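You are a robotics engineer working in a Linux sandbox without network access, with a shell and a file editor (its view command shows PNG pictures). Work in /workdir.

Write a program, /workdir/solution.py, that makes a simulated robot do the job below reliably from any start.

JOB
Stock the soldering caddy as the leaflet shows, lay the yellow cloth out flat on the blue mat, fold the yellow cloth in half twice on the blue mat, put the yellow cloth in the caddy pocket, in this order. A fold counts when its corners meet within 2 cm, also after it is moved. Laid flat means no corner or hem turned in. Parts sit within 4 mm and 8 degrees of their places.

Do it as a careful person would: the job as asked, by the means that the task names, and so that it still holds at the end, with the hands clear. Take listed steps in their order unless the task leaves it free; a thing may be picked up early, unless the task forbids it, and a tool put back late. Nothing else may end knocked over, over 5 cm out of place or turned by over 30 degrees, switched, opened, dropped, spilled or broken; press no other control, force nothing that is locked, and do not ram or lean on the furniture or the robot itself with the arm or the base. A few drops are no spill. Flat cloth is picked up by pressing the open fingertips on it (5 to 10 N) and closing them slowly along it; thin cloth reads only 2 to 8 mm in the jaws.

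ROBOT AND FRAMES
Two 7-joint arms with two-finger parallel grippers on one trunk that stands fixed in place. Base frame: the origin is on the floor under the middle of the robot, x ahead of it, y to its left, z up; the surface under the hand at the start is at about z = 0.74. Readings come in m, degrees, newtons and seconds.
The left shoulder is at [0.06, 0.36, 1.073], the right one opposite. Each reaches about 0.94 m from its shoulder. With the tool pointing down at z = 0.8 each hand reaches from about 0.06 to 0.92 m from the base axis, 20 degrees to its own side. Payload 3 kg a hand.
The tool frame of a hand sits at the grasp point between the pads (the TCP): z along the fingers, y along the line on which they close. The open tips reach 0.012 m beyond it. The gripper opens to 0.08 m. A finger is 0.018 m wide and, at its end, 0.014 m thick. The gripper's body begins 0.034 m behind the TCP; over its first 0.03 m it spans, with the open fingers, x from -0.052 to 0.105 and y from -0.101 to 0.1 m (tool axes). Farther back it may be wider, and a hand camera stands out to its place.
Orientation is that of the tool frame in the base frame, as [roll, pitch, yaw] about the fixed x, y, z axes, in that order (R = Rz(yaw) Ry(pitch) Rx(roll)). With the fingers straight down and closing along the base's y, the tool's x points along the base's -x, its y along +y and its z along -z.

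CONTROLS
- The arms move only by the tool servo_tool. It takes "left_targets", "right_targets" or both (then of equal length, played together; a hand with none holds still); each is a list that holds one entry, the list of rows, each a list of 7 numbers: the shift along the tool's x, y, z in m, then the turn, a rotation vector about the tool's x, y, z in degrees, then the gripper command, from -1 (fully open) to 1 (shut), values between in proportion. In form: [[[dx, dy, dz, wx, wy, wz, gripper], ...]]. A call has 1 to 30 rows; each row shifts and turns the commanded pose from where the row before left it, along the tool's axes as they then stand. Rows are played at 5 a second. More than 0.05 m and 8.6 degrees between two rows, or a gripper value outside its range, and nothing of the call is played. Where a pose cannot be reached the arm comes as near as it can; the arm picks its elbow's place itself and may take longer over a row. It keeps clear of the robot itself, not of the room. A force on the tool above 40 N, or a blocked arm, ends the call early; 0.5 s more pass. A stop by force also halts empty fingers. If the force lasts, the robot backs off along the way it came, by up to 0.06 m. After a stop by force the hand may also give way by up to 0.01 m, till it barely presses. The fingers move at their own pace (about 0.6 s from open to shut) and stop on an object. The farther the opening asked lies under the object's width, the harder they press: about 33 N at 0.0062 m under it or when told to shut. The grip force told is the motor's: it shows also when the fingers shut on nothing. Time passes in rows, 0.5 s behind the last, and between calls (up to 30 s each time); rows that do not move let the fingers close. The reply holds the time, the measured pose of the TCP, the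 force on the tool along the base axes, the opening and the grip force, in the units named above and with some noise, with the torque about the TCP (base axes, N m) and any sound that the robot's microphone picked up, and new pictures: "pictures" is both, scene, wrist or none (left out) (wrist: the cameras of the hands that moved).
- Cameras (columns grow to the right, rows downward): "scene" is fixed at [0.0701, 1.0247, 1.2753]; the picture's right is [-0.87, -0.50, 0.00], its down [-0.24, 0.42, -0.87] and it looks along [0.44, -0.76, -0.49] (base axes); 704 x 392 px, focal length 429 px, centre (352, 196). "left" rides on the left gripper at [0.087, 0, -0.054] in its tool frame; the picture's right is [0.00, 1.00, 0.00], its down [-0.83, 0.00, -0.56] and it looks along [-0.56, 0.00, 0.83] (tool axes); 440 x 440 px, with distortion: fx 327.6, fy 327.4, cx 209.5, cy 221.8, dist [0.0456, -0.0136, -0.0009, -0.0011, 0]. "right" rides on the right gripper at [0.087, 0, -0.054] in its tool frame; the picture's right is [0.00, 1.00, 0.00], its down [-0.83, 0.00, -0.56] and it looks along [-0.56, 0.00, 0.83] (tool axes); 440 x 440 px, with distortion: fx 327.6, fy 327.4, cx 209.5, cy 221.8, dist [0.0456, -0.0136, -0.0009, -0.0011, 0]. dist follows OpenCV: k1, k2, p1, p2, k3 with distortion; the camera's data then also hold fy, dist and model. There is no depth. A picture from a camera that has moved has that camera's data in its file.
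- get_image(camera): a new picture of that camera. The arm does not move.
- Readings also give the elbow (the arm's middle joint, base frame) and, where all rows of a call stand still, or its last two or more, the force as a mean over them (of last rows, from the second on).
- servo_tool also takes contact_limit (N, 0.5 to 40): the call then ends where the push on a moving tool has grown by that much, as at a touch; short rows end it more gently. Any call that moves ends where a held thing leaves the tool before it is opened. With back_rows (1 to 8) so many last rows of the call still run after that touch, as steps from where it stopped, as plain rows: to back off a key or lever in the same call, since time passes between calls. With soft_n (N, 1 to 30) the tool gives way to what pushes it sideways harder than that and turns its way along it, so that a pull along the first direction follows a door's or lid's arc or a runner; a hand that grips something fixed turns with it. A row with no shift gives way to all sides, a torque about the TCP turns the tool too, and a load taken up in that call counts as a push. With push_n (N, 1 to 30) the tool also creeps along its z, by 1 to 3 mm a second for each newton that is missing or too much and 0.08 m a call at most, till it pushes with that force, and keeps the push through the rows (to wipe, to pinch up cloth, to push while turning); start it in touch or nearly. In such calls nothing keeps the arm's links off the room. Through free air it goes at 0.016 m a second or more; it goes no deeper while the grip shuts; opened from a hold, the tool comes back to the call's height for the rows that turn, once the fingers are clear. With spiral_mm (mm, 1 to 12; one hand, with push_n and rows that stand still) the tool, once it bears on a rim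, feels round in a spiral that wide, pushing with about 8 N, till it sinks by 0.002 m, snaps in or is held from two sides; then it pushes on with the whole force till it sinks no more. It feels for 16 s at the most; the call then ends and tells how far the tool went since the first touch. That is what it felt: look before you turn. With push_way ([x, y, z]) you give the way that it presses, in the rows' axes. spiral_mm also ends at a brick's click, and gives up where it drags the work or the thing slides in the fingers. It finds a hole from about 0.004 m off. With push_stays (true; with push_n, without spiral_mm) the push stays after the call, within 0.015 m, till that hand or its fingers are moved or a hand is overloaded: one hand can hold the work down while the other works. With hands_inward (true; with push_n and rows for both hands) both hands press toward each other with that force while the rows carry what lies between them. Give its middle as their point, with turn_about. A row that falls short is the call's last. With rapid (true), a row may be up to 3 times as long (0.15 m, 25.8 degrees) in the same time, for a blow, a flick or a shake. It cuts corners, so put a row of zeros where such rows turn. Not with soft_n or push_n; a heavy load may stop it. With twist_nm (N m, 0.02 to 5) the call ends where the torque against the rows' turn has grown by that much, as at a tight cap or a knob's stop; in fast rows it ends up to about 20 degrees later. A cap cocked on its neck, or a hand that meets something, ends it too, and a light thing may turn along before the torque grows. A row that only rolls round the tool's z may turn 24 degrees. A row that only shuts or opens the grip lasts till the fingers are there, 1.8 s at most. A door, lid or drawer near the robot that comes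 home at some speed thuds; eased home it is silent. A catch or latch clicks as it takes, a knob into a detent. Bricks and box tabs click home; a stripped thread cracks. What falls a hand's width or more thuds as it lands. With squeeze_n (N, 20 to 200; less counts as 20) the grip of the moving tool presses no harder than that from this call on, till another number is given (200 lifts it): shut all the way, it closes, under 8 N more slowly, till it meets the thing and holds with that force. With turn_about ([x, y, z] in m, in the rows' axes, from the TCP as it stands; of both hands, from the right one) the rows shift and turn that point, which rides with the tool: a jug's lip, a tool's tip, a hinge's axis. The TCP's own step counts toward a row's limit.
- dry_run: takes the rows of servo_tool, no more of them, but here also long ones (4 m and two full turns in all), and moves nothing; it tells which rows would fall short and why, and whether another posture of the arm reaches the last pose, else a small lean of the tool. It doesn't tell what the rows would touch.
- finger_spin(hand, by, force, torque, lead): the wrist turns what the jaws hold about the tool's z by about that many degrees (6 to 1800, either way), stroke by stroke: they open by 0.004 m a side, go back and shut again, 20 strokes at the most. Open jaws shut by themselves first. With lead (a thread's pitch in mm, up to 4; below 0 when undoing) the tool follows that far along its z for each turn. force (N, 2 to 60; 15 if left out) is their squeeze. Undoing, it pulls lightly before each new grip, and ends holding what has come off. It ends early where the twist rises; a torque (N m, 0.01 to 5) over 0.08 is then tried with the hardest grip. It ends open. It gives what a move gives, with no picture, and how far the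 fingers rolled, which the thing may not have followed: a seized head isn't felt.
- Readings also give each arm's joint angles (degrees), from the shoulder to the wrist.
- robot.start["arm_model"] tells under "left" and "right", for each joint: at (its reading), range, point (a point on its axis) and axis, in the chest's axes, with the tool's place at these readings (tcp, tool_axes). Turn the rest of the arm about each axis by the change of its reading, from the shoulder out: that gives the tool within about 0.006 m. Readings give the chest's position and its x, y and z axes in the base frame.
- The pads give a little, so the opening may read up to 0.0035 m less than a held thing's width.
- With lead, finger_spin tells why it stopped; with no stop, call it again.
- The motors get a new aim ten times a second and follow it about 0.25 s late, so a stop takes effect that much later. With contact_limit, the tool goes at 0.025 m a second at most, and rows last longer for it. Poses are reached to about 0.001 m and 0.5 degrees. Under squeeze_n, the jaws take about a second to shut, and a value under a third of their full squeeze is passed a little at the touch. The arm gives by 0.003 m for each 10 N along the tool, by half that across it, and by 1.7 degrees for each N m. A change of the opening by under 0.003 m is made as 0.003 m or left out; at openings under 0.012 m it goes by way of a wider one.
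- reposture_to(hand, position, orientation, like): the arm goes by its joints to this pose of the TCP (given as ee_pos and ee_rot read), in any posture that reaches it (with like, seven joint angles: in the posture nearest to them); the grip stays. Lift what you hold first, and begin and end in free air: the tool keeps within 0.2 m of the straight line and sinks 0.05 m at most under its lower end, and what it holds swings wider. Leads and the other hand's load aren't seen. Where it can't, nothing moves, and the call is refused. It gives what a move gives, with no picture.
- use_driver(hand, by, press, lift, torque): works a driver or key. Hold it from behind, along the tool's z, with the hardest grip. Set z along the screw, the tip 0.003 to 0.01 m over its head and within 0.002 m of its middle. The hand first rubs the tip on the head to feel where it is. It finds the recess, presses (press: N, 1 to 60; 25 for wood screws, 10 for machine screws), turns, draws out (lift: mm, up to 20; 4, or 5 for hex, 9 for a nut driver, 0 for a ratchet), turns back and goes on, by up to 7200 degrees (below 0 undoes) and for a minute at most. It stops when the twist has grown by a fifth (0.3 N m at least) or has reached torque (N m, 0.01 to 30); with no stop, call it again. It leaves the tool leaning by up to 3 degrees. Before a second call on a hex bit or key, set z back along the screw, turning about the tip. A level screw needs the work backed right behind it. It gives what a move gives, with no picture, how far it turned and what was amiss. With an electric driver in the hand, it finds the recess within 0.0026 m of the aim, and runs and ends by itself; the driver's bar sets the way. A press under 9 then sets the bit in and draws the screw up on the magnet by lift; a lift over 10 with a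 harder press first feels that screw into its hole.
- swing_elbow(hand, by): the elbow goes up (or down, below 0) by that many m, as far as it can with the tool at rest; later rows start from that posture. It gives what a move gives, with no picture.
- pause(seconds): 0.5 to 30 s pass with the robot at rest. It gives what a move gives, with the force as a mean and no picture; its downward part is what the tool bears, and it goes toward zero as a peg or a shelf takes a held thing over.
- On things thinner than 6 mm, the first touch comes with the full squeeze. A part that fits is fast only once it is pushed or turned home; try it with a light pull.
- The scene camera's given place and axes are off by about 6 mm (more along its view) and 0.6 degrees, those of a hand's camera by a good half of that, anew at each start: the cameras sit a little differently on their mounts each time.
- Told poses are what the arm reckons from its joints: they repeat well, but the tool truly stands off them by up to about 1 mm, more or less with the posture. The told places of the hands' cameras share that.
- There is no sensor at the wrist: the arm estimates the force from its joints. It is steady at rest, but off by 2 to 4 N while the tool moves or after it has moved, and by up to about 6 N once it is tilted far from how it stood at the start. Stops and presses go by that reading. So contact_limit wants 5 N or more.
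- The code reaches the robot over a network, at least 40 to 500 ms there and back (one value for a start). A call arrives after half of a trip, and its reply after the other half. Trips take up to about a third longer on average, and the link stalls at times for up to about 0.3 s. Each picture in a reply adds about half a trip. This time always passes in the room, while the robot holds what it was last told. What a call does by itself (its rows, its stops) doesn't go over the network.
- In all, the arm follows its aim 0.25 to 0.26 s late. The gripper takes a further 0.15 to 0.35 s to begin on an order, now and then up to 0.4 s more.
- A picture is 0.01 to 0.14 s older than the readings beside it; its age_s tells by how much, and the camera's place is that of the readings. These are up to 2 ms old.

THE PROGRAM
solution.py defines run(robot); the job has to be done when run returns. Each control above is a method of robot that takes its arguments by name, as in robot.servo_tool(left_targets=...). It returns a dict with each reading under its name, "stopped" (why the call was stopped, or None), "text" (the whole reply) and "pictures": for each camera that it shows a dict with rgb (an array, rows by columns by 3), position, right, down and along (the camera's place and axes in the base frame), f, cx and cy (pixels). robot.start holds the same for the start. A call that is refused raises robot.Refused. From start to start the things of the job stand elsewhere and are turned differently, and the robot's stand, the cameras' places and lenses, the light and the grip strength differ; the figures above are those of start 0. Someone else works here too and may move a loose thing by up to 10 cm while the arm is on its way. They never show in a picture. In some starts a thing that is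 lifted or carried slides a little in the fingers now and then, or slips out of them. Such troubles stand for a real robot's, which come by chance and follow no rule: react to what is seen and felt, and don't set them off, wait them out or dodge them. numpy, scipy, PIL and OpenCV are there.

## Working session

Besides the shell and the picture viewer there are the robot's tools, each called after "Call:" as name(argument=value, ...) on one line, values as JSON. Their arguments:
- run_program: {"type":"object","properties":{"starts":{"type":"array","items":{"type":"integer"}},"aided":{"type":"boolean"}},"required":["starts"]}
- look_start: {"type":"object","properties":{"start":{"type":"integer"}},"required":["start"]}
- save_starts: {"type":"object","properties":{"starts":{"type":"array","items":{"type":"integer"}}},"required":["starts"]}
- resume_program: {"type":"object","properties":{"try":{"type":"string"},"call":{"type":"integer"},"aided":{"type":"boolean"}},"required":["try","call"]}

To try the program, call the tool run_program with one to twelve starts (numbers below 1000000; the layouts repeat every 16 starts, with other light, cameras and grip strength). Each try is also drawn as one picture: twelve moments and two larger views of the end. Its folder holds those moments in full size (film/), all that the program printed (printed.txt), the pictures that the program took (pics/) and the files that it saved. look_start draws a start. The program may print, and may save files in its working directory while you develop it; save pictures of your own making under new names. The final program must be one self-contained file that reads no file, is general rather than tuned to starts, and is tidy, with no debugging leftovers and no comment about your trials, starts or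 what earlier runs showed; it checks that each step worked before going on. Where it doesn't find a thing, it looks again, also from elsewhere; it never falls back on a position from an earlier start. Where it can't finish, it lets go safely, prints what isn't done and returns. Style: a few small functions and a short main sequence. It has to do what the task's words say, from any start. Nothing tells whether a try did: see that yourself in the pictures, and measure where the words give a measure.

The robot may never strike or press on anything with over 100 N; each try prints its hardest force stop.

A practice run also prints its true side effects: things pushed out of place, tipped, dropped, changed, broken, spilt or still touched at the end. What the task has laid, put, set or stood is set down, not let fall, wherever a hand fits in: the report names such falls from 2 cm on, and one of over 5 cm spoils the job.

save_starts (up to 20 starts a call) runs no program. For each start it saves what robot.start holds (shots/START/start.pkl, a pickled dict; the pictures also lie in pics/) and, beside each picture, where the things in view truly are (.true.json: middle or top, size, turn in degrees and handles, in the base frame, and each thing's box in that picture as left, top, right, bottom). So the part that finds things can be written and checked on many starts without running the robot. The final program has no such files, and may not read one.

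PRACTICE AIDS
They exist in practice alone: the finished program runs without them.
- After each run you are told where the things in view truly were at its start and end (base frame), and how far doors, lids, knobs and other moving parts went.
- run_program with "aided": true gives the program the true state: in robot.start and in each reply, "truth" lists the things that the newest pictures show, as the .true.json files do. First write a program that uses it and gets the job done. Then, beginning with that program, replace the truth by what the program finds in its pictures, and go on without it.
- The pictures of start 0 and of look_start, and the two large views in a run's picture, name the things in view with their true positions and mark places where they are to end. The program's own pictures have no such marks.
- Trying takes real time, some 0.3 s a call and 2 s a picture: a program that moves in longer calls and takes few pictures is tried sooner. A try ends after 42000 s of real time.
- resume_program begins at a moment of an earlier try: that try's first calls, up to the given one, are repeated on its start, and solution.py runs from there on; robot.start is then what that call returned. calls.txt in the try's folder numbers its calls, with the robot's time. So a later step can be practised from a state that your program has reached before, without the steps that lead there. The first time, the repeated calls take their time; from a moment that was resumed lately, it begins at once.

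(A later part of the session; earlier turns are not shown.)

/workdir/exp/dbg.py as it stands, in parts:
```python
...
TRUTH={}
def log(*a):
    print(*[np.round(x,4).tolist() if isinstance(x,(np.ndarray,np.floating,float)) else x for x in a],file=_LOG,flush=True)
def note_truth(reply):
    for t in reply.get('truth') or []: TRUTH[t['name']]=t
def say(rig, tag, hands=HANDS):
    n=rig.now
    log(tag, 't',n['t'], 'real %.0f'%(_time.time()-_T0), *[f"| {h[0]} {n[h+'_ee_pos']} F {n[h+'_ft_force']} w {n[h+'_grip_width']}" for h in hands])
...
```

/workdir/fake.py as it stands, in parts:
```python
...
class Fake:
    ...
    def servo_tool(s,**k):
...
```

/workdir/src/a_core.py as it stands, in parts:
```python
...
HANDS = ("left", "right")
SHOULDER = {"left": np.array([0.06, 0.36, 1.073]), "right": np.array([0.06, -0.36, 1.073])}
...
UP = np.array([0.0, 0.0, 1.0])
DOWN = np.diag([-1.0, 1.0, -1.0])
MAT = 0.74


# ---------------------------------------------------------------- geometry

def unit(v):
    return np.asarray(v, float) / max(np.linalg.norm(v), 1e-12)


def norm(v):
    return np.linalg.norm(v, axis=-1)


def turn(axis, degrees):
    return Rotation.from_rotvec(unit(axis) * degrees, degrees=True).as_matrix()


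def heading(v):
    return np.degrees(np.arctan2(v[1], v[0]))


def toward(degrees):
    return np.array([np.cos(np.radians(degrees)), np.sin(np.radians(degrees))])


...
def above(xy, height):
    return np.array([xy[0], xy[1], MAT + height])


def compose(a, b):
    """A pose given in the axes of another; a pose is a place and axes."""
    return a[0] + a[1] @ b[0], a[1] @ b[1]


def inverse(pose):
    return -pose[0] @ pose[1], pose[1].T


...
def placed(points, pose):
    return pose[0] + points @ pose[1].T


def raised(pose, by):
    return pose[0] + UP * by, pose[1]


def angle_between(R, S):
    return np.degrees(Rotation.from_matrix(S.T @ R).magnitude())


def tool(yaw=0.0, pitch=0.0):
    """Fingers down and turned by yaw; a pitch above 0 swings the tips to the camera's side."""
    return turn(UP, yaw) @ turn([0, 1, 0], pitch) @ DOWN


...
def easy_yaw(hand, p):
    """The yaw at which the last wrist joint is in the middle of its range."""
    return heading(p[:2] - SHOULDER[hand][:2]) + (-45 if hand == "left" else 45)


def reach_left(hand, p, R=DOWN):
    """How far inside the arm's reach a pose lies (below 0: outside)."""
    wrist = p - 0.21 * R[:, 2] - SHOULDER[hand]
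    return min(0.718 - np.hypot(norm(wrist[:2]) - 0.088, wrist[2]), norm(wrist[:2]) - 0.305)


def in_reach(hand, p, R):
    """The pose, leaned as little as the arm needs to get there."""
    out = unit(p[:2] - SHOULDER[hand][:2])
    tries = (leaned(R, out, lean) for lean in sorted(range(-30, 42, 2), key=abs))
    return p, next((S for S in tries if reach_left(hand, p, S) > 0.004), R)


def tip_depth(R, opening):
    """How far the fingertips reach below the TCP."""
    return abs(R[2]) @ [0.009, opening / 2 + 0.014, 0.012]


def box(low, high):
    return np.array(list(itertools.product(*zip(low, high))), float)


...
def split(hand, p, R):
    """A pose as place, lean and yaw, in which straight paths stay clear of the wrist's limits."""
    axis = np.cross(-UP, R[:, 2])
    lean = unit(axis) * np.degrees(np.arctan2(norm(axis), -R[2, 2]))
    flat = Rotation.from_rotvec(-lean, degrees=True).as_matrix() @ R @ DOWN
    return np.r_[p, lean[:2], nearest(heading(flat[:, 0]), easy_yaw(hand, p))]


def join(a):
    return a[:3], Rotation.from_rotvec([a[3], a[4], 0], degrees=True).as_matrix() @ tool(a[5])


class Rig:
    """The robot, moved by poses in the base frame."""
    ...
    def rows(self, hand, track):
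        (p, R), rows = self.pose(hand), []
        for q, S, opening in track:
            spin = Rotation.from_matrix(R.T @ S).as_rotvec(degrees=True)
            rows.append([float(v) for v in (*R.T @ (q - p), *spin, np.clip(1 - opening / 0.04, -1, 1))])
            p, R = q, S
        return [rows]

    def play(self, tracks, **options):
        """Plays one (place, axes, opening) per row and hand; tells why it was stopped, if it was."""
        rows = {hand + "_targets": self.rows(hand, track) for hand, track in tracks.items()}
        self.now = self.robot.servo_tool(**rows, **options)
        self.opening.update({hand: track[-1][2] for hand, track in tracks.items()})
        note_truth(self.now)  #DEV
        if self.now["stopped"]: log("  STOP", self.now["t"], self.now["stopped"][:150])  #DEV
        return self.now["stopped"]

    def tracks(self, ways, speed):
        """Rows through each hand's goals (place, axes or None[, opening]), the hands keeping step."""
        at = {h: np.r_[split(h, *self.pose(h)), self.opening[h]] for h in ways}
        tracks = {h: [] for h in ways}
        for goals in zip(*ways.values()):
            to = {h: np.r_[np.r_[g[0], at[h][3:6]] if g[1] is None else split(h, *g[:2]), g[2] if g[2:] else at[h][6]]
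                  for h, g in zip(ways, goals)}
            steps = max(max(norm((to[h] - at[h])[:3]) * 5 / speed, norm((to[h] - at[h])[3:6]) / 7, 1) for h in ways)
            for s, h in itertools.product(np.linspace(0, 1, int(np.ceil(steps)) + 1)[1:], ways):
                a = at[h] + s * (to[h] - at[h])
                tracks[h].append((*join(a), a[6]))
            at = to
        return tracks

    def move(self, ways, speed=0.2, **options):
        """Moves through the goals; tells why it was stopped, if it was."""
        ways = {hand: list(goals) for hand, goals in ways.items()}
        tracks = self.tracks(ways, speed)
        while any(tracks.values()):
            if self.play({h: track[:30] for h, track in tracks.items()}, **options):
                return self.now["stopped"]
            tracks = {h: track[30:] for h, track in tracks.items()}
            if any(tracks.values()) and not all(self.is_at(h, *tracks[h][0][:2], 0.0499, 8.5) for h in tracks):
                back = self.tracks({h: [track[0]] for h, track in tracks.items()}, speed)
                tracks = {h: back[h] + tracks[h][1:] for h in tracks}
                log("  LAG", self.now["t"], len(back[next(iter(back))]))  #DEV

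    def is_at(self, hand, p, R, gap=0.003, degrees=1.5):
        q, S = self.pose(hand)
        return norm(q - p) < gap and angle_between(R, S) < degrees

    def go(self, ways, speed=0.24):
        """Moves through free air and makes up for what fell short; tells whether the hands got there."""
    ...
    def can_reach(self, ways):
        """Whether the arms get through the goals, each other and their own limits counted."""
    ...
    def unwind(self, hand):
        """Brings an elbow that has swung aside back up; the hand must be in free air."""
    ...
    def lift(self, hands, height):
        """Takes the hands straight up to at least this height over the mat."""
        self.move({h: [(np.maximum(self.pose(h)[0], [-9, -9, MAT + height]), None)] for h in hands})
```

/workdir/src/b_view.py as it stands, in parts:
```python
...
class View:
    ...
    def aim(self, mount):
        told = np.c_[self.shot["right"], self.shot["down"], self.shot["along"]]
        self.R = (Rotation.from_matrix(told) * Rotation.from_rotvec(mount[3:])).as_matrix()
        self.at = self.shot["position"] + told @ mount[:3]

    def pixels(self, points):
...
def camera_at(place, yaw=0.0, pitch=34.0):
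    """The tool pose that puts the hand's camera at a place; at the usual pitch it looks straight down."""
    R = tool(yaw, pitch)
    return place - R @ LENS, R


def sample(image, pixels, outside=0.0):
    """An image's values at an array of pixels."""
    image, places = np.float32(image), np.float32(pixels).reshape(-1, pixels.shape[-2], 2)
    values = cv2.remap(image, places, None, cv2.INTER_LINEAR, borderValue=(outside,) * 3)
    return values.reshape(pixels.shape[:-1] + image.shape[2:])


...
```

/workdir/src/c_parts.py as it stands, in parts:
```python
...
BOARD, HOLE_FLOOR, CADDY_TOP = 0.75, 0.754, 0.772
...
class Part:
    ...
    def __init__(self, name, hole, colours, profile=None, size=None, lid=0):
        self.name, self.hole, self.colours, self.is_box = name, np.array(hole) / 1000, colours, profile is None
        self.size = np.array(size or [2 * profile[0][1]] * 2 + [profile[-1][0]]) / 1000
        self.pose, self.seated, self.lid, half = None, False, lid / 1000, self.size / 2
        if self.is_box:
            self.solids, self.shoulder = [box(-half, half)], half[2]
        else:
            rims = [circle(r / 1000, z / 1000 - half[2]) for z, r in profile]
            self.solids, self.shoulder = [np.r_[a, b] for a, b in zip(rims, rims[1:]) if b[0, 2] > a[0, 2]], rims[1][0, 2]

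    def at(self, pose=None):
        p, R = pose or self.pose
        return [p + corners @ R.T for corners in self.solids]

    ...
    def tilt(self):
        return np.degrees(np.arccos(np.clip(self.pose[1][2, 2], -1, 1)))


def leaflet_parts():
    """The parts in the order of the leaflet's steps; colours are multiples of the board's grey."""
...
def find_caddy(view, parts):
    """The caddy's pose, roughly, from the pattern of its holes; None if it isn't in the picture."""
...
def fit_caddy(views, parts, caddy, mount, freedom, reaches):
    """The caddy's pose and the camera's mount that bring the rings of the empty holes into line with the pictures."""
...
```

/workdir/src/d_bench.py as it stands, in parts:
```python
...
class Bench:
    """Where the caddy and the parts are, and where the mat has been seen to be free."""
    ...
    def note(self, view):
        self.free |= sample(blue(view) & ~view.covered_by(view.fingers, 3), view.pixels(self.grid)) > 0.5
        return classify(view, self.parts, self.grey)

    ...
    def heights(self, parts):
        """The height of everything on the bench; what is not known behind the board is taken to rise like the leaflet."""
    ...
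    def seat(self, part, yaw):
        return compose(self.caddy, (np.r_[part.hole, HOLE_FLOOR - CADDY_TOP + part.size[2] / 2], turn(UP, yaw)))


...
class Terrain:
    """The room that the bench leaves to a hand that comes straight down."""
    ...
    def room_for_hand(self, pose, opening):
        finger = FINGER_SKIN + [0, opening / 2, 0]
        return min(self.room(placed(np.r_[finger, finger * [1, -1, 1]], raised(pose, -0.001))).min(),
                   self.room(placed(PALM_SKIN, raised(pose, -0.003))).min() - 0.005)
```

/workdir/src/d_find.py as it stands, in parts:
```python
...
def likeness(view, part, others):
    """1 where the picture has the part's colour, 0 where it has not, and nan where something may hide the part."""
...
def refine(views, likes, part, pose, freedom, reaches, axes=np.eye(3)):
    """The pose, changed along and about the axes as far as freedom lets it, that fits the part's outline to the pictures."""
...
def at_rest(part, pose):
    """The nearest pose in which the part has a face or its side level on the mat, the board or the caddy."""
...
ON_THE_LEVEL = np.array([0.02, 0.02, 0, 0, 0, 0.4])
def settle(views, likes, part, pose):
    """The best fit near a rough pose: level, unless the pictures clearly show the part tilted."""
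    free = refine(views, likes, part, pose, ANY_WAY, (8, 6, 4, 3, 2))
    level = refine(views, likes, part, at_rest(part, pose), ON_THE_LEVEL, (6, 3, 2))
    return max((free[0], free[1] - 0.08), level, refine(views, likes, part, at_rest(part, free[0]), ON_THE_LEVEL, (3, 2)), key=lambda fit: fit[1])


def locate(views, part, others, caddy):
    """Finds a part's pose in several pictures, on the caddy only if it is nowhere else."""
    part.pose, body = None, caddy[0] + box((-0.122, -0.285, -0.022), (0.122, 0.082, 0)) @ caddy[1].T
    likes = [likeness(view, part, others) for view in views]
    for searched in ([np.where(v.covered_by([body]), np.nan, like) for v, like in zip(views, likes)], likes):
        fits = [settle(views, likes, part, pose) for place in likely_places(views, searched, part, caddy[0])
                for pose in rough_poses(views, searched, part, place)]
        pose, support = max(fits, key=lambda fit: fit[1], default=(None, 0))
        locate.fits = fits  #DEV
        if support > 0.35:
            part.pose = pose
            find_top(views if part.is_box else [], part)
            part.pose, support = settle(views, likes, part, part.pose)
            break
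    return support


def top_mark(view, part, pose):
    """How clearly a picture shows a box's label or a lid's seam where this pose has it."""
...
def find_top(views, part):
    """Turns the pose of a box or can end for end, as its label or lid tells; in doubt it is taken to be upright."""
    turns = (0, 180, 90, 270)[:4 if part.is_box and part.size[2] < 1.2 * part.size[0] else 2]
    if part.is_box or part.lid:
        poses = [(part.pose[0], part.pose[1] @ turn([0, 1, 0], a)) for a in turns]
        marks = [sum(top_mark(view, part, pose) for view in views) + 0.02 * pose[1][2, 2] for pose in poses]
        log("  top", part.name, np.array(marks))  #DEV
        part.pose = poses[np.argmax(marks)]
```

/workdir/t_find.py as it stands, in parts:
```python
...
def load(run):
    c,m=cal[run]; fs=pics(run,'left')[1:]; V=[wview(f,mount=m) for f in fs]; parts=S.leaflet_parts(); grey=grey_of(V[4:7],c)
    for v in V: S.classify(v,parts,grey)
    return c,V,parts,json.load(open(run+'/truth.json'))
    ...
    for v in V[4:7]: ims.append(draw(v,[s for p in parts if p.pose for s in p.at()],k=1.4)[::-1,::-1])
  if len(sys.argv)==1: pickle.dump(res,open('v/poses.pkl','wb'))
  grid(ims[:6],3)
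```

View /workdir/start0/pics/000_scene.png

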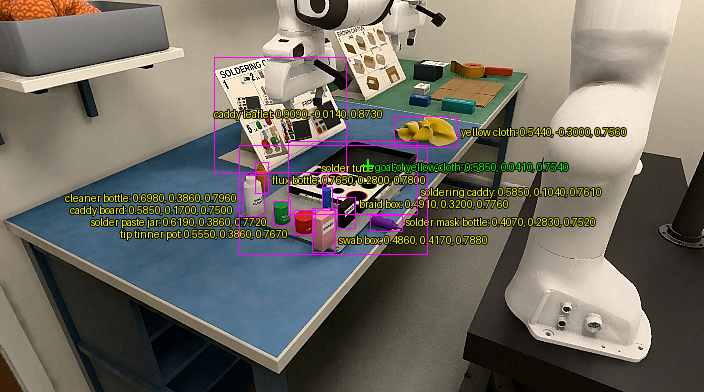

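```bash
cd /workdir && cat fake.py t_smoke.py; cat exp/e19.py; cat build.sh; ls runs/025_start400 runs/025_start400/pics | head -50; python3 -c "
import json
T=json.load(open('runs/025_start404/truth.json'))
for k,v in T.items(): print(k,{a:b for a,b in v.items() if a not in ('box','name')})
"
```

```text
# smoke test: a robot that only integrates rows and hands out saved pictures
from off import *
import pickle
from scipy.spatial.transform import Rotation as Ro
class Fake:
    class Refused(Exception): pass
    def __init__(s,start,files):
        s.start=pickle.load(open(f'/workdir/shots/{start%16}/start.pkl','rb')); s.start['truth']=list(start_truth(start).values()); s.n=dict(s.start); s.files=list(files); s.calls=0
    def servo_tool(s,**k):
        s.calls+=1; n=dict(s.n)
        for h in('left','right'):
            if h+'_targets' in k:
                rows=k[h+'_targets'][0]; assert 1<=len(rows)<=30,len(rows)
                p=np.array(n[h+'_ee_pos']); R=Ro.from_euler('xyz',n[h+'_ee_rot'],degrees=True)
                for r in rows:
                    assert np.linalg.norm(r[:3])<=.05 and np.linalg.norm(r[3:6])<=8.6,r
                    p=p+R.apply(r[:3]); R=R*Ro.from_rotvec(r[3:6],degrees=True); assert p[2]>.750,p
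                n[h+'_ee_pos']=p.round(4).tolist(); n[h+'_ee_rot']=R.as_euler('xyz',degrees=True).round(2).tolist(); n[h+'_grip_width']=max(.002,(1-r[6])*.04)
        if 'left_targets' in k and 'right_targets' in k: assert len(k['left_targets'][0])==len(k['right_targets'][0])
        n['text']=''; n['t']=round(n['t']+len(rows)/5+.7,1); s.n=n; return n
    def reposture_to(s,**k): return s.n
    def dry_run(s,**k): return {'text':'every row is in reach'}
    def get_image(s,camera):
        if s.n[camera+'_ee_pos'][2]>1.1 and len(s.files)>1 or not hasattr(s,'f'): s.f=s.files.pop(0)
        return {'pictures':{camera:shot(s.f)}}
if __name__=='__main__':
    r=Fake(49,[f'runs/010_start49/pics/{k:03d}_right.png' for k in (80,89,97,97,97)])
    S.corner_below=lambda rig,hand,way,outward: rig.pose(hand)[0][:2]+way*.07+outward*.018
    S.note_truth(r.start); S.run(r); print(r.calls,r.n['t']); print(open('/tmp/off/log.txt').read()[-1500:])
from fake import *
fs=[f for f in pics('runs/010_start49')[1:] if view(f).at[2]>1.15]
r=Fake(49,fs+fs[-1:]*3); S.START=1
S.corner_below=lambda rig,hand,way,outward: rig.pose(hand)[0][:2]+way*.07+outward*.018
S.note_truth(r.start); S.run(r); print(r.calls,r.n['t']); print('\n'.join(l[:110] for l in open('/tmp/off/log.txt').read().split('\n') if 'state' not in l and 'pinched' not in l and 'flat?' not in l)[-1800:])
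import json
NAMES=['swab box','cleaner bottle','flux bottle','solder tube','braid box','solder mask bottle','solder paste jar','tip tinner pot']
def run(robot):
    rig=Rig(robot); note_truth(robot.start)
    rig.lift(HANDS,.3)
    log(rig.go({"right":[(np.array([.45,-.42,1.05]),tool(0))]}), rig.go({"left":[camera_at(np.array([.40,.25,1.17]),0,18)]})); rig.view('left')
    c=np.array(TRUTH['caddy board']['centre'][:2])+[0,.035]
    for yaw in (70,-50,-170):
        log('cal',rig.go({'left':[(above(c,.17),tool(yaw))]}),rig.now['left_joint angles']); rig.view('left')
    for yaw in (-170,-50,70):
        log('sur',rig.go({'left':[camera_at(above(c+[0,.17]-toward(yaw)*.15,.4),yaw,13)]}),rig.now['left_joint angles']); rig.view('left')
    json.dump(TRUTH,open('truth.json','w'))
    rng=np.random.default_rng(START)
    for n in NAMES:
        t=TRUTH[n]; p=np.array(t['centre']); p[2]=max(t['foot_top_z'][1]+.07,.87)
        q,R=in_reach('left',p,tool(rng.choice([-60,-30,0,30]) if p[0]>c[0]+.1 else rng.uniform(-140,50)))
        rig.lift(['left'],.17)
        log(n,rig.go({'left':[(above(p,.17),R),(q,R)]}),rig.now['left_joint angles']); rig.view('left')
    json.dump(TRUTH,open('truth2.json','w'))
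#!/bin/bash
cd /workdir; for f in "$@"; do cat $f; echo; echo; done > solution.py; python3 -m py_compile solution.py && wc -l solution.py
runs/025_start400:
calls.txt
film
film.png
log.txt
pics
printed.txt
solution.py
truth.json
truth2.json

runs/025_start400/pics:
000_left.json
000_left.png
000_right.json
000_right.png
000_scene.json
000_scene.png
004_left.json
004_left.png
007_left.json
007_left.png
009_left.json
009_left.png
012_left.json
012_left.png
014_left.json
014_left.png
017_left.json
017_left.png
019_left.json
019_left.png
024_left.json
024_left.png
027_left.json
027_left.png
031_left.json
031_left.png
035_left.json
035_left.png
039_left.json
039_left.png
042_left.json
042_left.png
046_left.json
046_left.png
049_left.json
049_left.png
cleaner bottle {'centre': [0.535, 0.547, 0.76], 'size': [0.04, 0.04, 0.092], 'yaw': -11.0, 'tilt': 90, 'foot_top_z': [0.732, 0.788]}
flux bottle {'centre': [0.585, 0.339, 0.78], 'size': [0.028, 0.028, 0.081], 'yaw': -31.0, 'tilt': 0, 'foot_top_z': [0.74, 0.821]}
solder paste jar {'centre': [0.469, 0.436, 0.772], 'size': [0.034, 0.034, 0.044], 'yaw': -90.0, 'tilt': 0, 'foot_top_z': [0.75, 0.794]}
solder tube {'centre': [0.492, 0.521, 0.75], 'size': [0.02, 0.02, 0.078], 'yaw': 180.0, 'tilt': 90, 'foot_top_z': [0.736, 0.764]}
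tip tinner pot {'centre': [0.376, 0.491, 0.762], 'size': [0.045, 0.045, 0.035], 'yaw': 155.0, 'tilt': 15, 'foot_top_z': [0.738, 0.787]}
solder mask bottle {'centre': [0.308, 0.431, 0.786], 'size': [0.024, 0.024, 0.072], 'yaw': -23.0, 'tilt': 0, 'foot_top_z': [0.75, 0.822]}
swab box {'centre': [0.26, 0.533, 0.761], 'size': [0.042, 0.024, 0.076], 'yaw': -48.0, 'tilt': 90, 'foot_top_z': [0.74, 0.782]}
braid box {'centre': [0.28, 0.377, 0.772], 'size': [0.048, 0.018, 0.052], 'yaw': 175.0, 'tilt': 16, 'foot_top_z': [0.74, 0.803]}
yellow cloth {'centre': [0.441, -0.191, 0.756], 'corners': [[0.356, -0.118, 0.751], [0.375, -0.289, 0.747], [0.467, -0.29, 0.747], [0.527, -0.11, 0.743]], 'top_z': 0.79, 'own_corners': [[0.527, -0.11, 0.743], [0.511, -0.207, 0.741], [0.411, -0.235, 0.741], [0.356, -0.118, 0.751]], 'lies_open': 0.32}
blue mat {'top': [0.645, 0.145, 0.74], 'size': [1.181, 0.79], 'yaw': 90.0}
caddy pocket {'top': [0.435, 0.091, 0.754], 'size': [0.2, 0.202], 'yaw': -90.0}
soldering caddy {'centre': [0.435, 0.154, 0.761], 'size': [0.336, 0.212, 0.022], 'yaw': -90.0, 'tilt': 0, 'foot_top_z': [0.75, 0.772]}
caddy board {'centre': [0.435, 0.22, 0.75], 'size': [0.5, 0.27, 0.02], 'yaw': -90.0, 'tilt': 0, 'foot_top_z': [0.74, 0.76]}
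caddy leaflet {'centre': [0.772, 0.101, 0.873], 'size': [0.42, 0.193, 0.265], 'yaw': -106.0, 'tilt': 0, 'foot_top_z': [0.74, 1.005]}
logger box {'centre': [0.375, -0.56, 0.76], 'size': [0.055, 0.12, 0.04], 'yaw': -87.0, 'tilt': 0, 'foot_top_z': [0.74, 0.78]}
servo box {'centre': [0.535, -0.56, 0.757], 'size': [0.05, 0.075, 0.034], 'yaw': -87.0, 'tilt': 0, 'foot_top_z': [0.74, 0.774]}
brown carton left wall {'centre': [0.415, -0.72, 0.748], 'moves': 'turns', 'axis': [-1.0, 0.0, 0.0], 'pivot': [0.415, -0.795, 0.749], 'now': 2.0, 'shut_open': [90.0, 0.0]}
```

```bash
cd /workdir && python3 - <<'EOF'
import re
s=open('src/a_core.py').read()
s=s.replace('''MAT = 0.74

''','''MAT = 0.74


class Unfinished(Exception):
    """The job can't be taken any further."""

''',1)
old=s[s.index('    def play(self, tracks'):s.index('    def tracks(self, ways')]
new='''    def play(self, tracks, **options):
        """Plays one (place, axes, opening) per row and hand; tells why it was stopped, if it was."""
        for call in range(8):
            if not all(self.is_at(h, *track[0][:2], 0.0499, 8.5) for h, track in tracks.items()):
                bridge = self.tracks({h: track[:1] for h, track in tracks.items()}, 0.2)
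                tracks = {h: bridge[h] + track[1:] for h, track in tracks.items()}
                log("  LAG", self.now["t"], len(bridge[next(iter(bridge))]))  #DEV
            self.now = self.robot.servo_tool(**{h + "_targets": self.rows(h, track[:30]) for h, track in tracks.items()}, **options)
            self.opening.update({h: track[:30][-1][2] for h, track in tracks.items()})
            tracks = {h: track[30:] for h, track in tracks.items()}
            note_truth(self.now)  #DEV
            if self.now["stopped"]: log("  STOP", self.now["t"], self.now["stopped"][:150])  #DEV
            if self.now["stopped"] or not any(tracks.values()):
                break
        return self.now["stopped"]

'''
s=s.replace(old,new)
old=s[s.index('    def move(self, ways'):s.index('    def is_at(')]
new='''    def move(self, ways, speed=0.2, **options):
        return self.play(self.tracks(ways, speed), **options)

'''
s=s.replace(old,new)
open('src/a_core.py','w').write(s)

s=open('src/c_parts.py').read()
s=s.replace("self.pose, self.seated, self.lid, half = None, False, lid / 1000, self.size / 2","self.pose, self.seated, self.sure, self.lid, half = None, False, 0, lid / 1000, self.size / 2")
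open('src/c_parts.py','w').write(s)

s=open('src/d_find.py').read()
s=s.replace('''    part.pose, body = None, caddy[0] + box((-0.122, -0.285, -0.022), (0.122, 0.082, 0)) @ caddy[1].T
''','''    part.pose, part.sure, body = None, 0, placed(box((-0.122, -0.285, -0.022), (0.122, 0.082, 0)), caddy)
''')
s=s.replace('''        marks = [sum(top_mark(view, part, pose) for view in views) + 0.02 * pose[1][2, 2] for pose in poses]
        log("  top", part.name, np.array(marks))  #DEV
        part.pose = poses[np.argmax(marks)]''','''        marks = np.array([sum(top_mark(view, part, pose) for view in views) + 0.02 * pose[1][2, 2] for pose in poses])
        if views: log("  top", part.name, marks, part.sure)  #DEV
        marks[0] += part.sure
        part.pose, part.sure = poses[np.argmax(marks)], np.diff(np.sort(marks))[-1]''')
open('src/d_find.py','w').write(s)
EOF
cat >> exp/dbg.py <<'EOF'
TN={'mask bottle':'solder mask bottle','tinner pot':'tip tinner pot','paste jar':'solder paste jar'}
def tell(part, text):
    t=TRUTH.get(TN.get(part.name,part.name))
    if not part.pose: return log('  ',part.name,text,'NOT FOUND',t and t['centre'])
    log('  ',part.name,text,'at',part.pose[0].round(3),'tilt %.0f'%part.tilt(),*(['err',((part.pose[0]-t['centre'])*1000).round(1),'true tilt',t['tilt']] if t else []))
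EOF
cat > src/d_stock.py <<'EOF'
# ---------------------------------------------------------------- stocking: looking

def look_around(rig, caddy, yaws):
    """Pictures of the board and the mat round it from several sides."""
    rig.lift(["left"], CRUISE)
    middle, views = placed(np.array([0, 0.16, 0]), caddy)[:2], []
    for yaw in sorted(yaws, reverse=bool(split("left", *rig.pose("left"))[5] > -50)):
        rig.go({"left": [(*camera_at(above(middle - toward(yaw) * 0.15, 0.4), yaw, 13), 0.08)]})
        rig.unwind("left")
        views.append(rig.view("left"))
    return views


def meet_bench(rig):
    """Finds the caddy, uses its holes to set the left camera's mount right, and finds the parts."""
    parts = leaflet_parts()
    rig.lift(HANDS, 0.3)
    rig.go({"right": [(np.array([0.45, -0.42, 1.05]), tool(0), 0.08)]})
    for place in ((0.4, 0.25, 1.17), (0.4, 0.05, 1.17), (0.4, 0.5, 1.17), (0.48, 0.25, 1.12), (0.3, 0.25, 1.2)):
        rig.go({"left": [(*camera_at(np.array(place), 0, 18), 0.08)]})
        views = [rig.view("left")]
        caddy = find_caddy(views[0], parts)
        if caddy:
            break
    else:
        raise Unfinished("the caddy was not found")
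    for yaw in SIDES[0]:
        rig.go({"left": [(above(caddy[0], 0.17), tool(yaw))]})
        views.append(rig.view("left"))
    views += look_around(rig, caddy, SIDES[0])
    freedom = np.array([0.01, 0.01, 0.0002, 0, 0, 0.05, 0.004, 0.004, 0.004, 0.007, 0.007, 0.007])
    caddy, rig.mount["left"] = fit_caddy(views[1:], parts, caddy, np.zeros(6), freedom, (14, 8, 4, 2, 2))
    log("caddy", caddy[0], heading(caddy[1][:, 0]), rig.mount["left"])  #DEV
    views[0].aim(rig.mount["left"])
    bench = Bench(caddy, parts, views[-3:])
    survey(bench, [bench.note(view) for view in views][-3:])
    return bench


def shows(view, part, others):
    """The share of the part's upper body that has its colour in a picture; nan if it can't be seen there."""
    spots = np.array([(x, y, part.shoulder - z) for x in (-0.004, 0.004) for y in (-0.004, 0.004) for z in (0.002, 0.008)])
    return np.mean(sample(likeness(view, part, others), view.pixels(placed(spots, part.pose)), np.nan))


def survey(bench, views):
    """Checks the seated parts and finds the others."""
    for part in bench.parts:
        if part.seated: log("  seated", part.name, np.array([shows(view, part, bench.parts) for view in views]))  #DEV
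        part.seated = part.seated and sum(shows(view, part, bench.parts) < 0.4 for view in views) < 2
        part.pose, part.views = part.pose if part.seated else None, views
    for part in (part for part in bench.parts if not part.seated):
        support = locate(views, part, bench.parts, bench.caddy)
        part.seated = bool(part.pose) and norm(part.pose[0] - bench.seat(part, 0)[0]) < 0.005 and part.tilt() < 8
        tell(part, "survey %.2f" % support)  #DEV


def look_again(rig, bench, part):
    """Takes a close look at a part; tells whether it and its neighbours are still about where they were."""
    view, before = bench.note(rig.view("left")), part.pose
    part.pose, support = refine([view], [likeness(view, part, bench.parts)], part, before, ON_THE_LEVEL, (10, 5, 3, 2))
    if part.views and norm(part.pose[0] - before[0]) < 0.004:
        views = [view, *part.views]
        part.pose = settle(views, [likeness(v, part, bench.parts) for v in views], part, part.pose)[0]
    gone = [other.name for other in bench.parts if other.pose and not other.seated and shows(view, other, bench.parts) < 0.2]
    tell(part, "again %.2f moved %s gone %s" % (support, np.round((part.pose[0] - before[0]) * 1000, 1), gone))  #DEV
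    find_top([view], part)
    return support > 0.25 and not gone


# ---------------------------------------------------------------- stocking: planning

SIDES = (70, -50, -170), (40, -30, -120), (10, -80, -160)
SLACK_IN, SLACK_OUT = 0.012, 0.006
CRUISE = 0.195


def ease(terrain, pose, opening):
    """How comfortably the left hand comes down to a pose; below 0 it can't."""
    p, R = pose
    lean, reach = np.degrees(np.arccos(min(-R[2, 2], 1))), min(reach_left("left", q, R) for q in (p, above(p, CRUISE)))
    wrist = 150 - abs(split("left", p, R)[5] - easy_yaw("left", p - 0.21 * R[:, 2]))
    room = terrain.room_for_hand(pose, opening) if lean < 62 and reach > 0 and wrist > 0 else 0
    if room < 0.0015:
        return -9
    return 1 + 150 * min(room, 0.007) + 8 * min(reach, 0.03) + min(wrist, 50) / 200 - lean / 90


def grips_on(part):
    """The tool poses that hold a part, each with the width held and a worth; a round part is gripped level."""
    p, R = part.pose
    if not part.is_box and part.tilt() > 2:
        R = R @ turn(UP, heading(R[2]))
    depths = {min(depth, part.shoulder) for depth in (0.001, 0.009, 0.018, 0.03)}
    for spin, pitch, depth in itertools.product(range(0, 360, 90 if part.is_box else 15), range(-135, 136, 15), depths):
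        q, S = compose((p, R), (UP * (part.shoulder - depth), tool(spin, pitch)))
        width = part.size[0 if spin % 180 else 1]
        if S[2, 2] < -0.47 and abs(S[2, 1]) < 0.3:
            q[2] = max(q[2], p[2] - part.depth(R) + 0.004 + tip_depth(S, width + SLACK_IN))
            yield (q, S), width, 0.3 * (depth > 0.005) - 5 * depth - abs(S[2, 1])


def free_spots(bench, terrain):
    """Places on the mat beside the board with room round them."""
    spots = placed(np.mgrid[-0.1:0.2:0.02, 0.275:0.43:0.02, -0.018:-0.017].reshape(3, -1).T, bench.caddy)
    worths = np.minimum(terrain.room(spots), 0.11) - 0.2 * abs(norm(spots[:, :2] - SHOULDER["left"][:2]) - 0.5)
    return [spots[i] for i in np.argsort(-worths)[[0, 6]]]


def goals_for(bench, terrain, part, seat):
    """Where to take a part next, as lists of poses, the best list first: into its hole, upright on the mat, or lying there."""
    if seat and part.tilt() < 2:
        yield [bench.seat(part, yaw) for yaw in ((90, 270) if part.is_box else range(0, 360, 15))]
    for R in (np.eye(3), at_rest(part, part.pose)[1] if 45 < part.tilt() < 135 else turn([1, 0, 0], 90)):
        poses = [(above(spot, part.depth(R)), turn(UP, yaw) @ R) for spot in free_spots(bench, terrain) for yaw in range(0, 360, 30)]
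        yield [(p, R) for p, R in poses if R[:2, 2] @ unit(p[:2] - SHOULDER["left"][:2]) > -0.2]


def path_between(start, end):
    """Straight up, across at a safe height, and straight down."""
    return [(above(start[0], max(CRUISE, start[0][2] - MAT)), start[1]), (above(end[0], CRUISE), end[1]), end]


def plan_shift(rig, bench, part, seat):
    """The best grip (in the part's axes), its width and the part's goal; None if the hand can't get at it."""
    here, there = Terrain(bench, bench.parts), Terrain(bench, [other for other in bench.parts if other is not part])
    picks = [(worth + ease(here, pose, width + SLACK_IN), pose, width) for pose, width, worth in grips_on(part)]
    picks = [(worth, pose, compose(inverse(part.pose), pose), width) for worth, pose, width in sorted(picks, key=lambda pick: -pick[0]) if worth > 0]
    for goals in goals_for(bench, there, part, seat):
        plans = []
        for worth, pose, grip, width in [pick for pick in picks if (goals[0][1] @ pick[2][1])[2, 2] < -0.47][:40]:
            for goal in goals:
                end = compose(goal, grip)
                comfort = ease(there, end, width + SLACK_OUT) - angle_between(pose[1], end[1]) / 900
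                plans += [(worth + comfort, pose, end, (grip, width, goal))] * bool(comfort > 0)
        plans.sort(key=lambda plan: -plan[0])
        for worth, pose, end, plan in [plans[i] for i in (0, 1, 3, 7, 15, 30, 60, 120) if i < len(plans)]:
            ways = {"left": path_between(rig.pose("left"), pose) + path_between(pose, end)}
            high = [row[:2] for row in rig.tracks(ways, 0.24)["left"] if row[0][2] > MAT + CRUISE - 0.001]
            if min(there.room_for_hand(row, 0.08) for row in high) > 0.004 and rig.can_reach(ways):
                log("  plan", part.name, "%.2f" % worth, len(picks), len(plans), "pick", split("left", *pose).round(3), "%.4f" % here.room_for_hand(pose, plan[1] + SLACK_IN), "put", split("left", *end).round(3), "%.4f" % there.room_for_hand(end, plan[1] + SLACK_OUT), "w", plan[1])  #DEV
                return plan


# ---------------------------------------------------------------- stocking: moving a part

def come_above(rig, pose, opening):
    ways = path_between(rig.pose("left"), pose)[:2]
    arrived = rig.go({"left": [ways[0], (*ways[1], opening)]})
    rig.unwind("left")
    return arrived


def feel_down(rig, pose, last, opening):
    """Goes down to a pose, the last stretch by touch; tells how far above it the hand ended."""
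    if not rig.move({"left": [(*raised(pose, last), opening)]}, 0.12):
        rig.move({"left": [(*pose, opening)]}, 0.05, contact_limit=7)
    return rig.pose("left")[0][2] - pose[0][2]


def release(rig, opening):
    """Opens the fingers a little and goes straight up."""
    pose = rig.pose("left")
    rig.play({"left": [(*pose, opening)] * 3})
    rig.move({"left": [raised(pose, 0.008), raised(pose, 0.03), (above(pose[0], CRUISE), None)]}, 0.15)


def holds(rig, width):
    return -0.005 < rig.width("left") - width < 0.002


def take(rig, part, grip, width):
    """Grips the part; tells whether the hand holds it."""
    pose, top = compose(part.pose, grip), np.vstack(part.at())[:, 2].max()
    rig.go({"left": [(above(pose[0], CRUISE - 0.02), pose[1], width + SLACK_IN)]})
    if feel_down(rig, pose, top + 0.025 - pose[0][2], width + SLACK_IN) < 0.003:
        rig.play({"left": [(*pose, 0)]}, squeeze_n=20)
        say(rig, "  gripped %.4f" % width, ["left"])  #DEV
        if holds(rig, width):
            part.views = []
            return True
    release(rig, width + SLACK_IN)


def in_hand(rig, bench, part, grip):
    """Looks at the held part, which may have slid; gives the picture and the grip as it now is."""
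    view, hand = bench.note(rig.view("left")), rig.pose("left")
    part.pose = before = compose(hand, inverse(grip))
    freedom = np.array([0.002, 0.001, 0.006, 0.005, 0.06, 0.01])
    pose, support = refine([view], [likeness(view, part, bench.parts)], part, before, freedom, (16, 10, 5, 3, 2), hand[1])
    slid = placed(-UP * part.size[2] / 2, pose) - placed(-UP * part.size[2] / 2, before)
    log("  in hand %.2f" % support, "foot", (slid * 1000).round(1), "turn", (np.degrees(Rotation.from_matrix(pose[1] @ before[1].T).as_rotvec()) @ hand[1]).round(1), "w", rig.width("left"))  #DEV
    if support > 0.25 and (norm(slid) > 0.002 or angle_between(pose[1], before[1]) > 2.5):
        part.pose = pose
    tell(part, "held")  #DEV
    return view, compose(inverse(part.pose), hand)


def hover(rig, bench, part, grip, goal):
    """Brings the held part just over its goal and looks at it there; gives the picture and the grip."""
    end = compose(goal, grip)
    if come_above(rig, end, 0):
        rig.go({"left": [raised(end, 0.05)]}, 0.15)
    return in_hand(rig, bench, part, grip)


def insert(rig, bench, part, grip, width, goal):
    """Puts the held part into its hole, and failing that back on the mat; tells whether it is seated."""
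    for attempt in range(3):
        view, grip = hover(rig, bench, part, grip, goal)
        if not holds(rig, width):
            return False
        seen = fit_caddy([view], bench.parts, bench.caddy, rig.mount["left"], np.r_[0.001, 0.001, np.zeros(10)], (4, 2, 2))[0]
        log("  hole", ((seen[0] - bench.caddy[0]) * 1000).round(1))  #DEV
        end = compose((goal[0] + seen[0] - bench.caddy[0] - 0.002 * UP, goal[1]), grip)
        short = feel_down(rig, end, CADDY_TOP - HOLE_FLOOR + 0.008, 0)
        say(rig, "  down %.4f" % short, ["left"])  #DEV
        if 0.007 < short < 0.03:
            rig.play({"left": [(*rig.pose("left"), 0)] * 5}, push_n=8, spiral_mm=3, push_way=(-end[1][2]).tolist())
            short = rig.pose("left")[0][2] - end[0][2]
            say(rig, "  spiral %.4f %s" % (short, rig.now["text"][-300:]), ["left"])  #DEV
        if short < 0.007 and holds(rig, width):
            release(rig, width + SLACK_OUT)
            part.pose, part.seated = goal, True
            return True
    spot = free_spots(bench, Terrain(bench, [other for other in bench.parts if other is not part]))[0]
    set_down(rig, bench, part, grip, width, (above(spot, part.size[2] / 2), goal[1]))
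    return False


def set_down(rig, bench, part, grip, width, goal):
    """Sets the held part down on the mat; tells whether that went as planned."""
    end = compose(goal, hover(rig, bench, part, grip, goal)[1])
    if not holds(rig, width):
        return False
    short = feel_down(rig, raised(end, -0.003), 0.015, 0)
    say(rig, "  down %.4f" % short, ["left"])  #DEV
    release(rig, width + SLACK_IN)
    part.pose = goal
    return short < 0.009


def shift(rig, bench, part, seat):
    """Takes a part one step on toward its hole, or out of the way; tells whether all went as planned, None if there is no way."""
    if part.tilt() > 2 and part.views:
        come_above(rig, in_reach("left", above(part.pose[0], CRUISE), tool(split("left", *rig.pose("left"))[5].clip(-90, 0))), 0.08)
        if not look_again(rig, bench, part):
            return False
    plan = plan_shift(rig, bench, part, seat)
    if not plan:
        return None
    (grip, width, goal), before = plan, part.pose
    if not (come_above(rig, compose(before, grip), 0.08) and look_again(rig, bench, part)):
        return False
    if norm(part.pose[0] - before[0]) > 0.004 or angle_between(part.pose[1], before[1]) > 8:
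        return True
    put = insert if norm(goal[0] - bench.seat(part, 0)[0]) < 0.001 else set_down
    return bool(take(rig, part, grip, width) and put(rig, bench, part, grip, width, goal))


def stock(rig, bench):
    """Seats the parts in the leaflet's order, moving others aside where they are in the way."""
    sides = itertools.cycle(SIDES)
    for attempt in range(40):
        part = next((part for part in bench.parts if not part.seated), None)
        say(rig, "== %s" % (part and part.name), [])  #DEV
        done = shift(rig, bench, part, True) if part and part.pose else False
        if done is None:
            loose = [other for other in bench.parts if other.pose and not other.seated and other is not part]
            shifts = (shift(rig, bench, other, False) for other in sorted(loose, key=lambda other: norm(other.pose[0] - part.pose[0])))
            done = next((result for result in shifts if result is not None), False)
        if not done:
            survey(bench, [bench.note(view) for view in look_around(rig, bench.caddy, next(sides))])
            if all(part.seated for part in bench.parts):
                return
    raise Unfinished("not in the caddy: " + ", ".join(part.name for part in bench.parts if not part.seated))
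EOF
sed -i 's/self.pose, self.seated, self.sure, self.lid, half = None, False, 0, lid \/ 1000, self.size \/ 2/self.pose, self.seated, self.sure, self.views = None, False, 0, []\n        self.lid, half = lid \/ 1000, self.size \/ 2/' src/c_parts.py
cat > exp/e20.py <<'EOF'
def run(robot):
    rig=Rig(robot); note_truth(robot.start)
    try:
        bench=meet_bench(rig)
        stock(rig,bench)
    except Unfinished as why:
        print('UNFINISHED',why)
    say(rig,'END')
EOF
./build.sh src/a_core.py src/b_view.py exp/dbg.py src/c_parts.py src/d_find.py src/d_bench.py src/d_stock.py exp/e20.py
cat > t_plan2.py <<'EOF'
# offline: plan the whole stocking from survey poses with a mock rig
from t_find import *
poses=pickle.load(open('v/poses.pkl','rb'))
class Rb:
    class Refused(Exception): pass
    def __init__(s): s.start=pickle.load(open('/workdir/shots/0/start.pkl','rb'))
    def dry_run(s,**k): return {'text':'every row is in reach'}
S.log=lambda *a: LOG.append(' '.join(str(np.round(x,3).tolist() if isinstance(x,np.ndarray) else x) for x in a))
for run in sorted(cal):
    if len(sys.argv)>1 and run[-3:] not in sys.argv[1:]: continue
    LOG=[]
    c,V,parts,T=load(run); rig=S.Rig(Rb()); b=S.Bench(c,parts,V[4:7]); t=time.time()
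    for v in V[:7]: b.note(v)
    for p,q in zip(parts,poses[run]):
        p.pose=q
        if p.is_box: S.find_top(V[4:7],p)
        elif p.lid: S.find_top([V[7+['swab','clea','flux','sold','brai','mask','past','tinn'].index(p.name[:4])]],p)
    out=[]
    for it in range(30):
        part=next((p for p in parts if not p.seated),None)
        if not part: break
        plan=S.plan_shift(rig,b,part,True); who=part
        if not plan:
            for who in sorted([o for o in parts if not o.seated and o is not part],key=lambda o:S.norm(o.pose[0]-part.pose[0])):
                plan=S.plan_shift(rig,b,who,False)
                if plan: break
            if not plan: out.append('STUCK '+part.name); break
        who.pose=plan[2]; who.seated=S.norm(plan[2][0]-b.seat(who,0)[0])<.001
        out.append(who.name[:4]+('!' if who.seated else '^' if who.tilt()<2 else '_')+('' if who is part else '*'))
    print(run[-3:],' '.join(out),'%.0fs'%(time.time()-t))
    if len(sys.argv)>1: print('\n'.join(l for l in LOG))
EOF
python3 t_plan2.py
```

```text
1028 solution.py
400 swab! clea! flux! sold! brai_ brai_ brai_ brai_ brai_ brai_ brai_ brai_ brai_ brai_ brai_ brai_ brai_ brai_ brai_ brai_ brai_ brai_ brai_ brai_ brai_ brai_ brai_ brai_ brai_ brai_ 26s
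401 clea^* tinn^* sold^* sold^* sold^* sold^* sold^* sold^* sold^* sold^* sold^* sold^* sold^* sold^* sold^* sold^* sold^* sold^* sold^* sold^* sold^* sold^* sold^* sold^* sold^* sold^* sold^* sold^* sold^* sold^* 62s
402 swab^ swab! clea! flux! sold! brai_ brai_ brai_ brai_ brai_ brai_ brai_ brai_ brai_ brai_ brai_ brai_ brai_ brai_ brai_ brai_ brai_ brai_ brai_ brai_ brai_ brai_ brai_ brai_ brai_ 32s
403 swab! clea! flux_ flux^ flux! sold! brai! mask! tinn^ tinn^ tinn^ tinn^ tinn^ tinn^ tinn^ tinn^ tinn^ tinn^ tinn^ tinn^ tinn^ tinn^ tinn^ tinn^ tinn^ tinn^ tinn^ tinn^ tinn^ tinn^ 54s
404 swab^ swab! clea^ clea! flux! sold^ sold! mask^* brai^ brai! mask! tinn^ tinn^ tinn^ tinn^ tinn^ tinn^ tinn^ tinn^ tinn^ tinn^ tinn^ tinn^ tinn^ tinn^ tinn^ tinn^ tinn^ tinn^ tinn^ 54s
405 swab^ swab! clea! flux! sold! brai! mask! tinn^ tinn^ tinn^ tinn^ tinn^ tinn^ tinn^ tinn^ tinn^ tinn^ tinn^ tinn^ tinn^ tinn^ tinn^ tinn^ tinn^ tinn^ tinn^ tinn^ tinn^ tinn^ tinn^ 58s
406 swab! clea^ clea! flux! sold! mask^* past_* tinn^* mask^* past_* past_* past_* past_* past_* past_* past_* past_* past_* past_* past_* past_* past_* past_* past_* past_* past_* past_* past_* past_* past_* 39s
407 swab! clea! flux! sold! brai! mask_ mask_ mask_ mask_ mask_ mask_ mask_ mask_ mask_ mask_ mask_ mask_ mask_ mask_ mask_ mask_ mask_ mask_ mask_ mask_ mask_ mask_ mask_ mask_ mask_ 26s
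408 swab! clea! flux! sold! past^* tinn^* past^* past^* past^* past^* past^* past^* past^* past^* past^* past^* past^* past^* past^* past^* past^* past^* past^* past^* past^* past^* past^* past^* past^* past^* 71s
409 swab! clea^ clea! flux! sold! brai_ brai_ brai_ brai_ brai_ brai_ brai_ brai_ brai_ brai_ brai_ brai_ brai_ brai_ brai_ brai_ brai_ brai_ brai_ brai_ brai_ brai_ brai_ brai_ brai_ 30s
410 swab! clea! flux_ flux^ flux! sold^ sold! brai^ brai! tinn^* mask_ mask_ mask_ mask_ mask_ mask_ mask_ mask_ mask_ mask_ mask_ mask_ mask_ mask_ mask_ mask_ mask_ mask_ mask_ mask_ 30s
412 swab^ swab! clea! past^* brai^* tinn^* brai^* brai^* brai^* brai^* brai^* brai^* brai^* brai^* brai^* brai^* brai^* brai^* brai^* brai^* brai^* brai^* brai^* brai^* brai^* brai^* brai^* brai^* brai^* brai^* 50s
```

```bash
cd /workdir && cat > t_why.py <<'EOF'
from t_find import *
np.set_printoptions(precision=3,suppress=True,linewidth=200)
poses=pickle.load(open('v/poses.pkl','rb'))
run=[r for r in cal if r.endswith(sys.argv[1])][0]; k=int(sys.argv[2])
c,V,parts,T=load(run); b=S.Bench(c,parts,V[4:7])
for v in V[:7]: b.note(v)
for p,q in zip(parts,poses[run]): p.pose=q
for p in parts[:k]: p.pose=b.seat(p,90); p.seated=True
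part=parts[k]; print(part.name,part.pose[0],part.tilt(),'caddy',c[0])
here,there=S.Terrain(b,parts),S.Terrain(b,[p for p in parts if p is not part])
G=list(S.grips_on(part)); print(len(G))
rows=[]
for pose,w,worth in G:
    p,R=pose
    rows.append((here.room_for_hand(pose,w+S.SLACK_IN),S.ease(here,pose,w+S.SLACK_IN),w,S.reach_left('left',p,R),S.reach_left('left',S.above(p,S.CRUISE),R),*S.split('left',p,R)))
rows=np.array(sorted(rows,key=lambda r:(-r[1],-r[0]))); print(rows[:8])
part.pose=b.seat(part,90); rows=[]
for pose,w,worth in S.grips_on(part):
    p,R=pose
    rows.append((there.room_for_hand(pose,w+S.SLACK_OUT),S.ease(there,pose,w+S.SLACK_OUT),w,S.reach_left('left',p,R),S.reach_left('left',S.above(p,S.CRUISE),R),*S.split('left',p,R)))
rows=np.array(sorted(rows,key=lambda r:(-r[1],-r[0]))); print('seat');print(rows[:8])
part.pose=poses[run][k]
h=b.heights(parts); im=cv2.applyColorMap(np.uint8(np.clip((h-.74)/.12,0,1)*255),cv2.COLORMAP_JET)[::-1,::-1]
cv2.imwrite('v/m.png',cv2.resize(im,None,fx=1.5,fy=1.5))
EOF
python3 t_why.py 400 4; python3 t_why.py 403 6; python3 t_why.py 401 0
```

```text
braid box [0.492 0.318 0.776] 0.0 caddy [0.585 0.203 0.772]
144
[[   0.005    2.24     0.018    0.129    0.129    0.492    0.318    0.784   -0.      -0.     -89.938]
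 [   0.005    2.24     0.018    0.129    0.129    0.492    0.318    0.793   -0.      -0.     -89.938]
 [   0.005    2.24     0.018    0.129    0.129    0.492    0.318    0.801   -0.      -0.     -89.938]
 [   0.005    2.24     0.018    0.129    0.129    0.492    0.318    0.776   -0.      -0.     -89.938]
 [   0.005    2.24     0.048    0.129    0.129    0.492    0.318    0.784   -0.      -0.       0.062]
 [   0.005    2.24     0.048    0.129    0.129    0.492    0.318    0.793   -0.      -0.       0.062]
 [   0.005    2.24     0.048    0.129    0.129    0.492    0.318    0.801   -0.      -0.       0.062]
 [   0.005    2.093    0.048    0.129    0.129    0.492    0.318    0.784   -0.      -0.    -179.938]]
seat
[[   0.022    2.54     0.048    0.232    0.232    0.563    0.172    0.805    0.      -0.      -0.06 ]
 [   0.008    2.54     0.048    0.232    0.232    0.563    0.172    0.797    0.      -0.      -0.06 ]
 [   0.02     2.467    0.048    0.232    0.232    0.563    0.172    0.805    0.      -0.    -180.06 ]
 [   0.008    2.467    0.048    0.232    0.232    0.563    0.172    0.797    0.      -0.    -180.06 ]
 [   0.029    2.373    0.048    0.181    0.181    0.563    0.172    0.805   -0.016  -15.      -0.06 ]
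 [   0.022    2.373    0.048    0.181    0.181    0.563    0.172    0.797   -0.016  -15.      -0.06 ]
 [   0.02     2.373    0.048    0.181    0.181    0.563    0.172    0.788   -0.016  -15.      -0.06 ]
 [   0.029    2.311    0.048    0.181    0.181    0.563    0.172    0.805   -0.016  -15.    -180.06 ]]
tinner pot [0.454 0.432 0.764] 21.323964900986 caddy [0.485 0.205 0.772]
348
[[   0.003    1.87     0.045    0.101    0.101    0.454    0.438    0.779   -6.317   -0.288  -87.386]
 [   0.003    1.853    0.045    0.087    0.087    0.454    0.438    0.779   -6.62    -4.156 -101.668]
 [   0.003    1.844    0.045    0.093    0.093    0.454    0.438    0.779    8.667    0.396  -87.386]
 [   0.003    1.82     0.045    0.066    0.066    0.454    0.438    0.779    8.111   -7.096 -100.96 ]
 [   0.003    1.812    0.045    0.087    0.087    0.454    0.438    0.779   -6.62    -4.156   78.332]
 [   0.003    1.754    0.045    0.101    0.101    0.454    0.438    0.779   -6.317   -0.288   92.614]
 [   0.003    1.737    0.045    0.066    0.066    0.454    0.438    0.779    8.111   -7.096   79.04 ]
 [   0.003    1.703    0.045    0.115    0.115    0.454    0.438    0.779  -21.302   -0.972  -87.386]]
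seat
[[   0.019    2.54     0.045    0.067    0.067    0.411    0.236    0.788    0.      -0.      15.068]
 [   0.022    2.54     0.045    0.067    0.067    0.411    0.236    0.788    0.      -0.       0.068]
 [   0.019    2.54     0.045    0.067    0.067    0.411    0.236    0.788    0.      -0.     -14.932]
 [   0.009    2.54     0.045    0.067    0.067    0.411    0.236    0.788    0.      -0.    -149.932]
 [   0.009    2.54     0.045    0.067    0.067    0.411    0.236    0.788    0.      -0.      30.068]
 [   0.014    2.54     0.045    0.067    0.067    0.411    0.236    0.788    0.      -0.     -29.932]
 [   0.02     2.538    0.045    0.067    0.067    0.411    0.236    0.788    0.      -0.    -164.932]
 [   0.007    2.508    0.045    0.067    0.067    0.411    0.236    0.788    0.      -0.     -44.932]]
swab box [0.639 0.537 0.778] 8.537736462515939e-07 caddy [0.535 0.304 0.772]
144
[[   0.003    1.999    0.042    0.197    0.195    0.639    0.537    0.807    0.      -0.    -105.249]
 [   0.003    1.999    0.042    0.198    0.195    0.639    0.537    0.815    0.      -0.    -105.249]
 [   0.003    1.985    0.042    0.196    0.195    0.639    0.537    0.798    0.      -0.      74.751]
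 [   0.003    1.985    0.042    0.197    0.195    0.639    0.537    0.807    0.      -0.      74.751]
 [   0.003    1.985    0.042    0.198    0.195    0.639    0.537    0.815    0.      -0.      74.751]
 [   0.003    1.832    0.042    0.165    0.166    0.639    0.537    0.798  -14.472    3.945   74.751]
 [   0.003    1.832    0.042    0.166    0.166    0.639    0.537    0.807  -14.472    3.945   74.751]
 [   0.003    1.832    0.042    0.167    0.166    0.639    0.537    0.815  -14.472    3.945   74.751]]
seat
[[  0.115   2.54    0.024   0.245   0.241   0.613   0.273   0.829   0.     -0.    -90.106]
 [  0.113   2.54    0.024   0.244   0.241   0.613   0.273   0.821   0.     -0.    -90.106]
 [  0.107   2.54    0.024   0.243   0.241   0.613   0.273   0.812   0.     -0.    -90.106]
 [  0.1     2.54    0.024   0.242   0.241   0.613   0.273   0.8     0.     -0.    -90.106]
 [  0.083   2.54    0.042   0.245   0.241   0.613   0.273   0.829   0.     -0.     -0.106]
 [  0.079   2.54    0.042   0.244   0.241   0.613   0.273   0.821   0.     -0.     -0.106]
 [  0.073   2.54    0.042   0.243   0.241   0.613   0.273   0.812   0.     -0.     -0.106]
 [  0.022   2.54    0.042   0.242   0.241   0.613   0.273   0.8     0.     -0.     -0.106]]
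```

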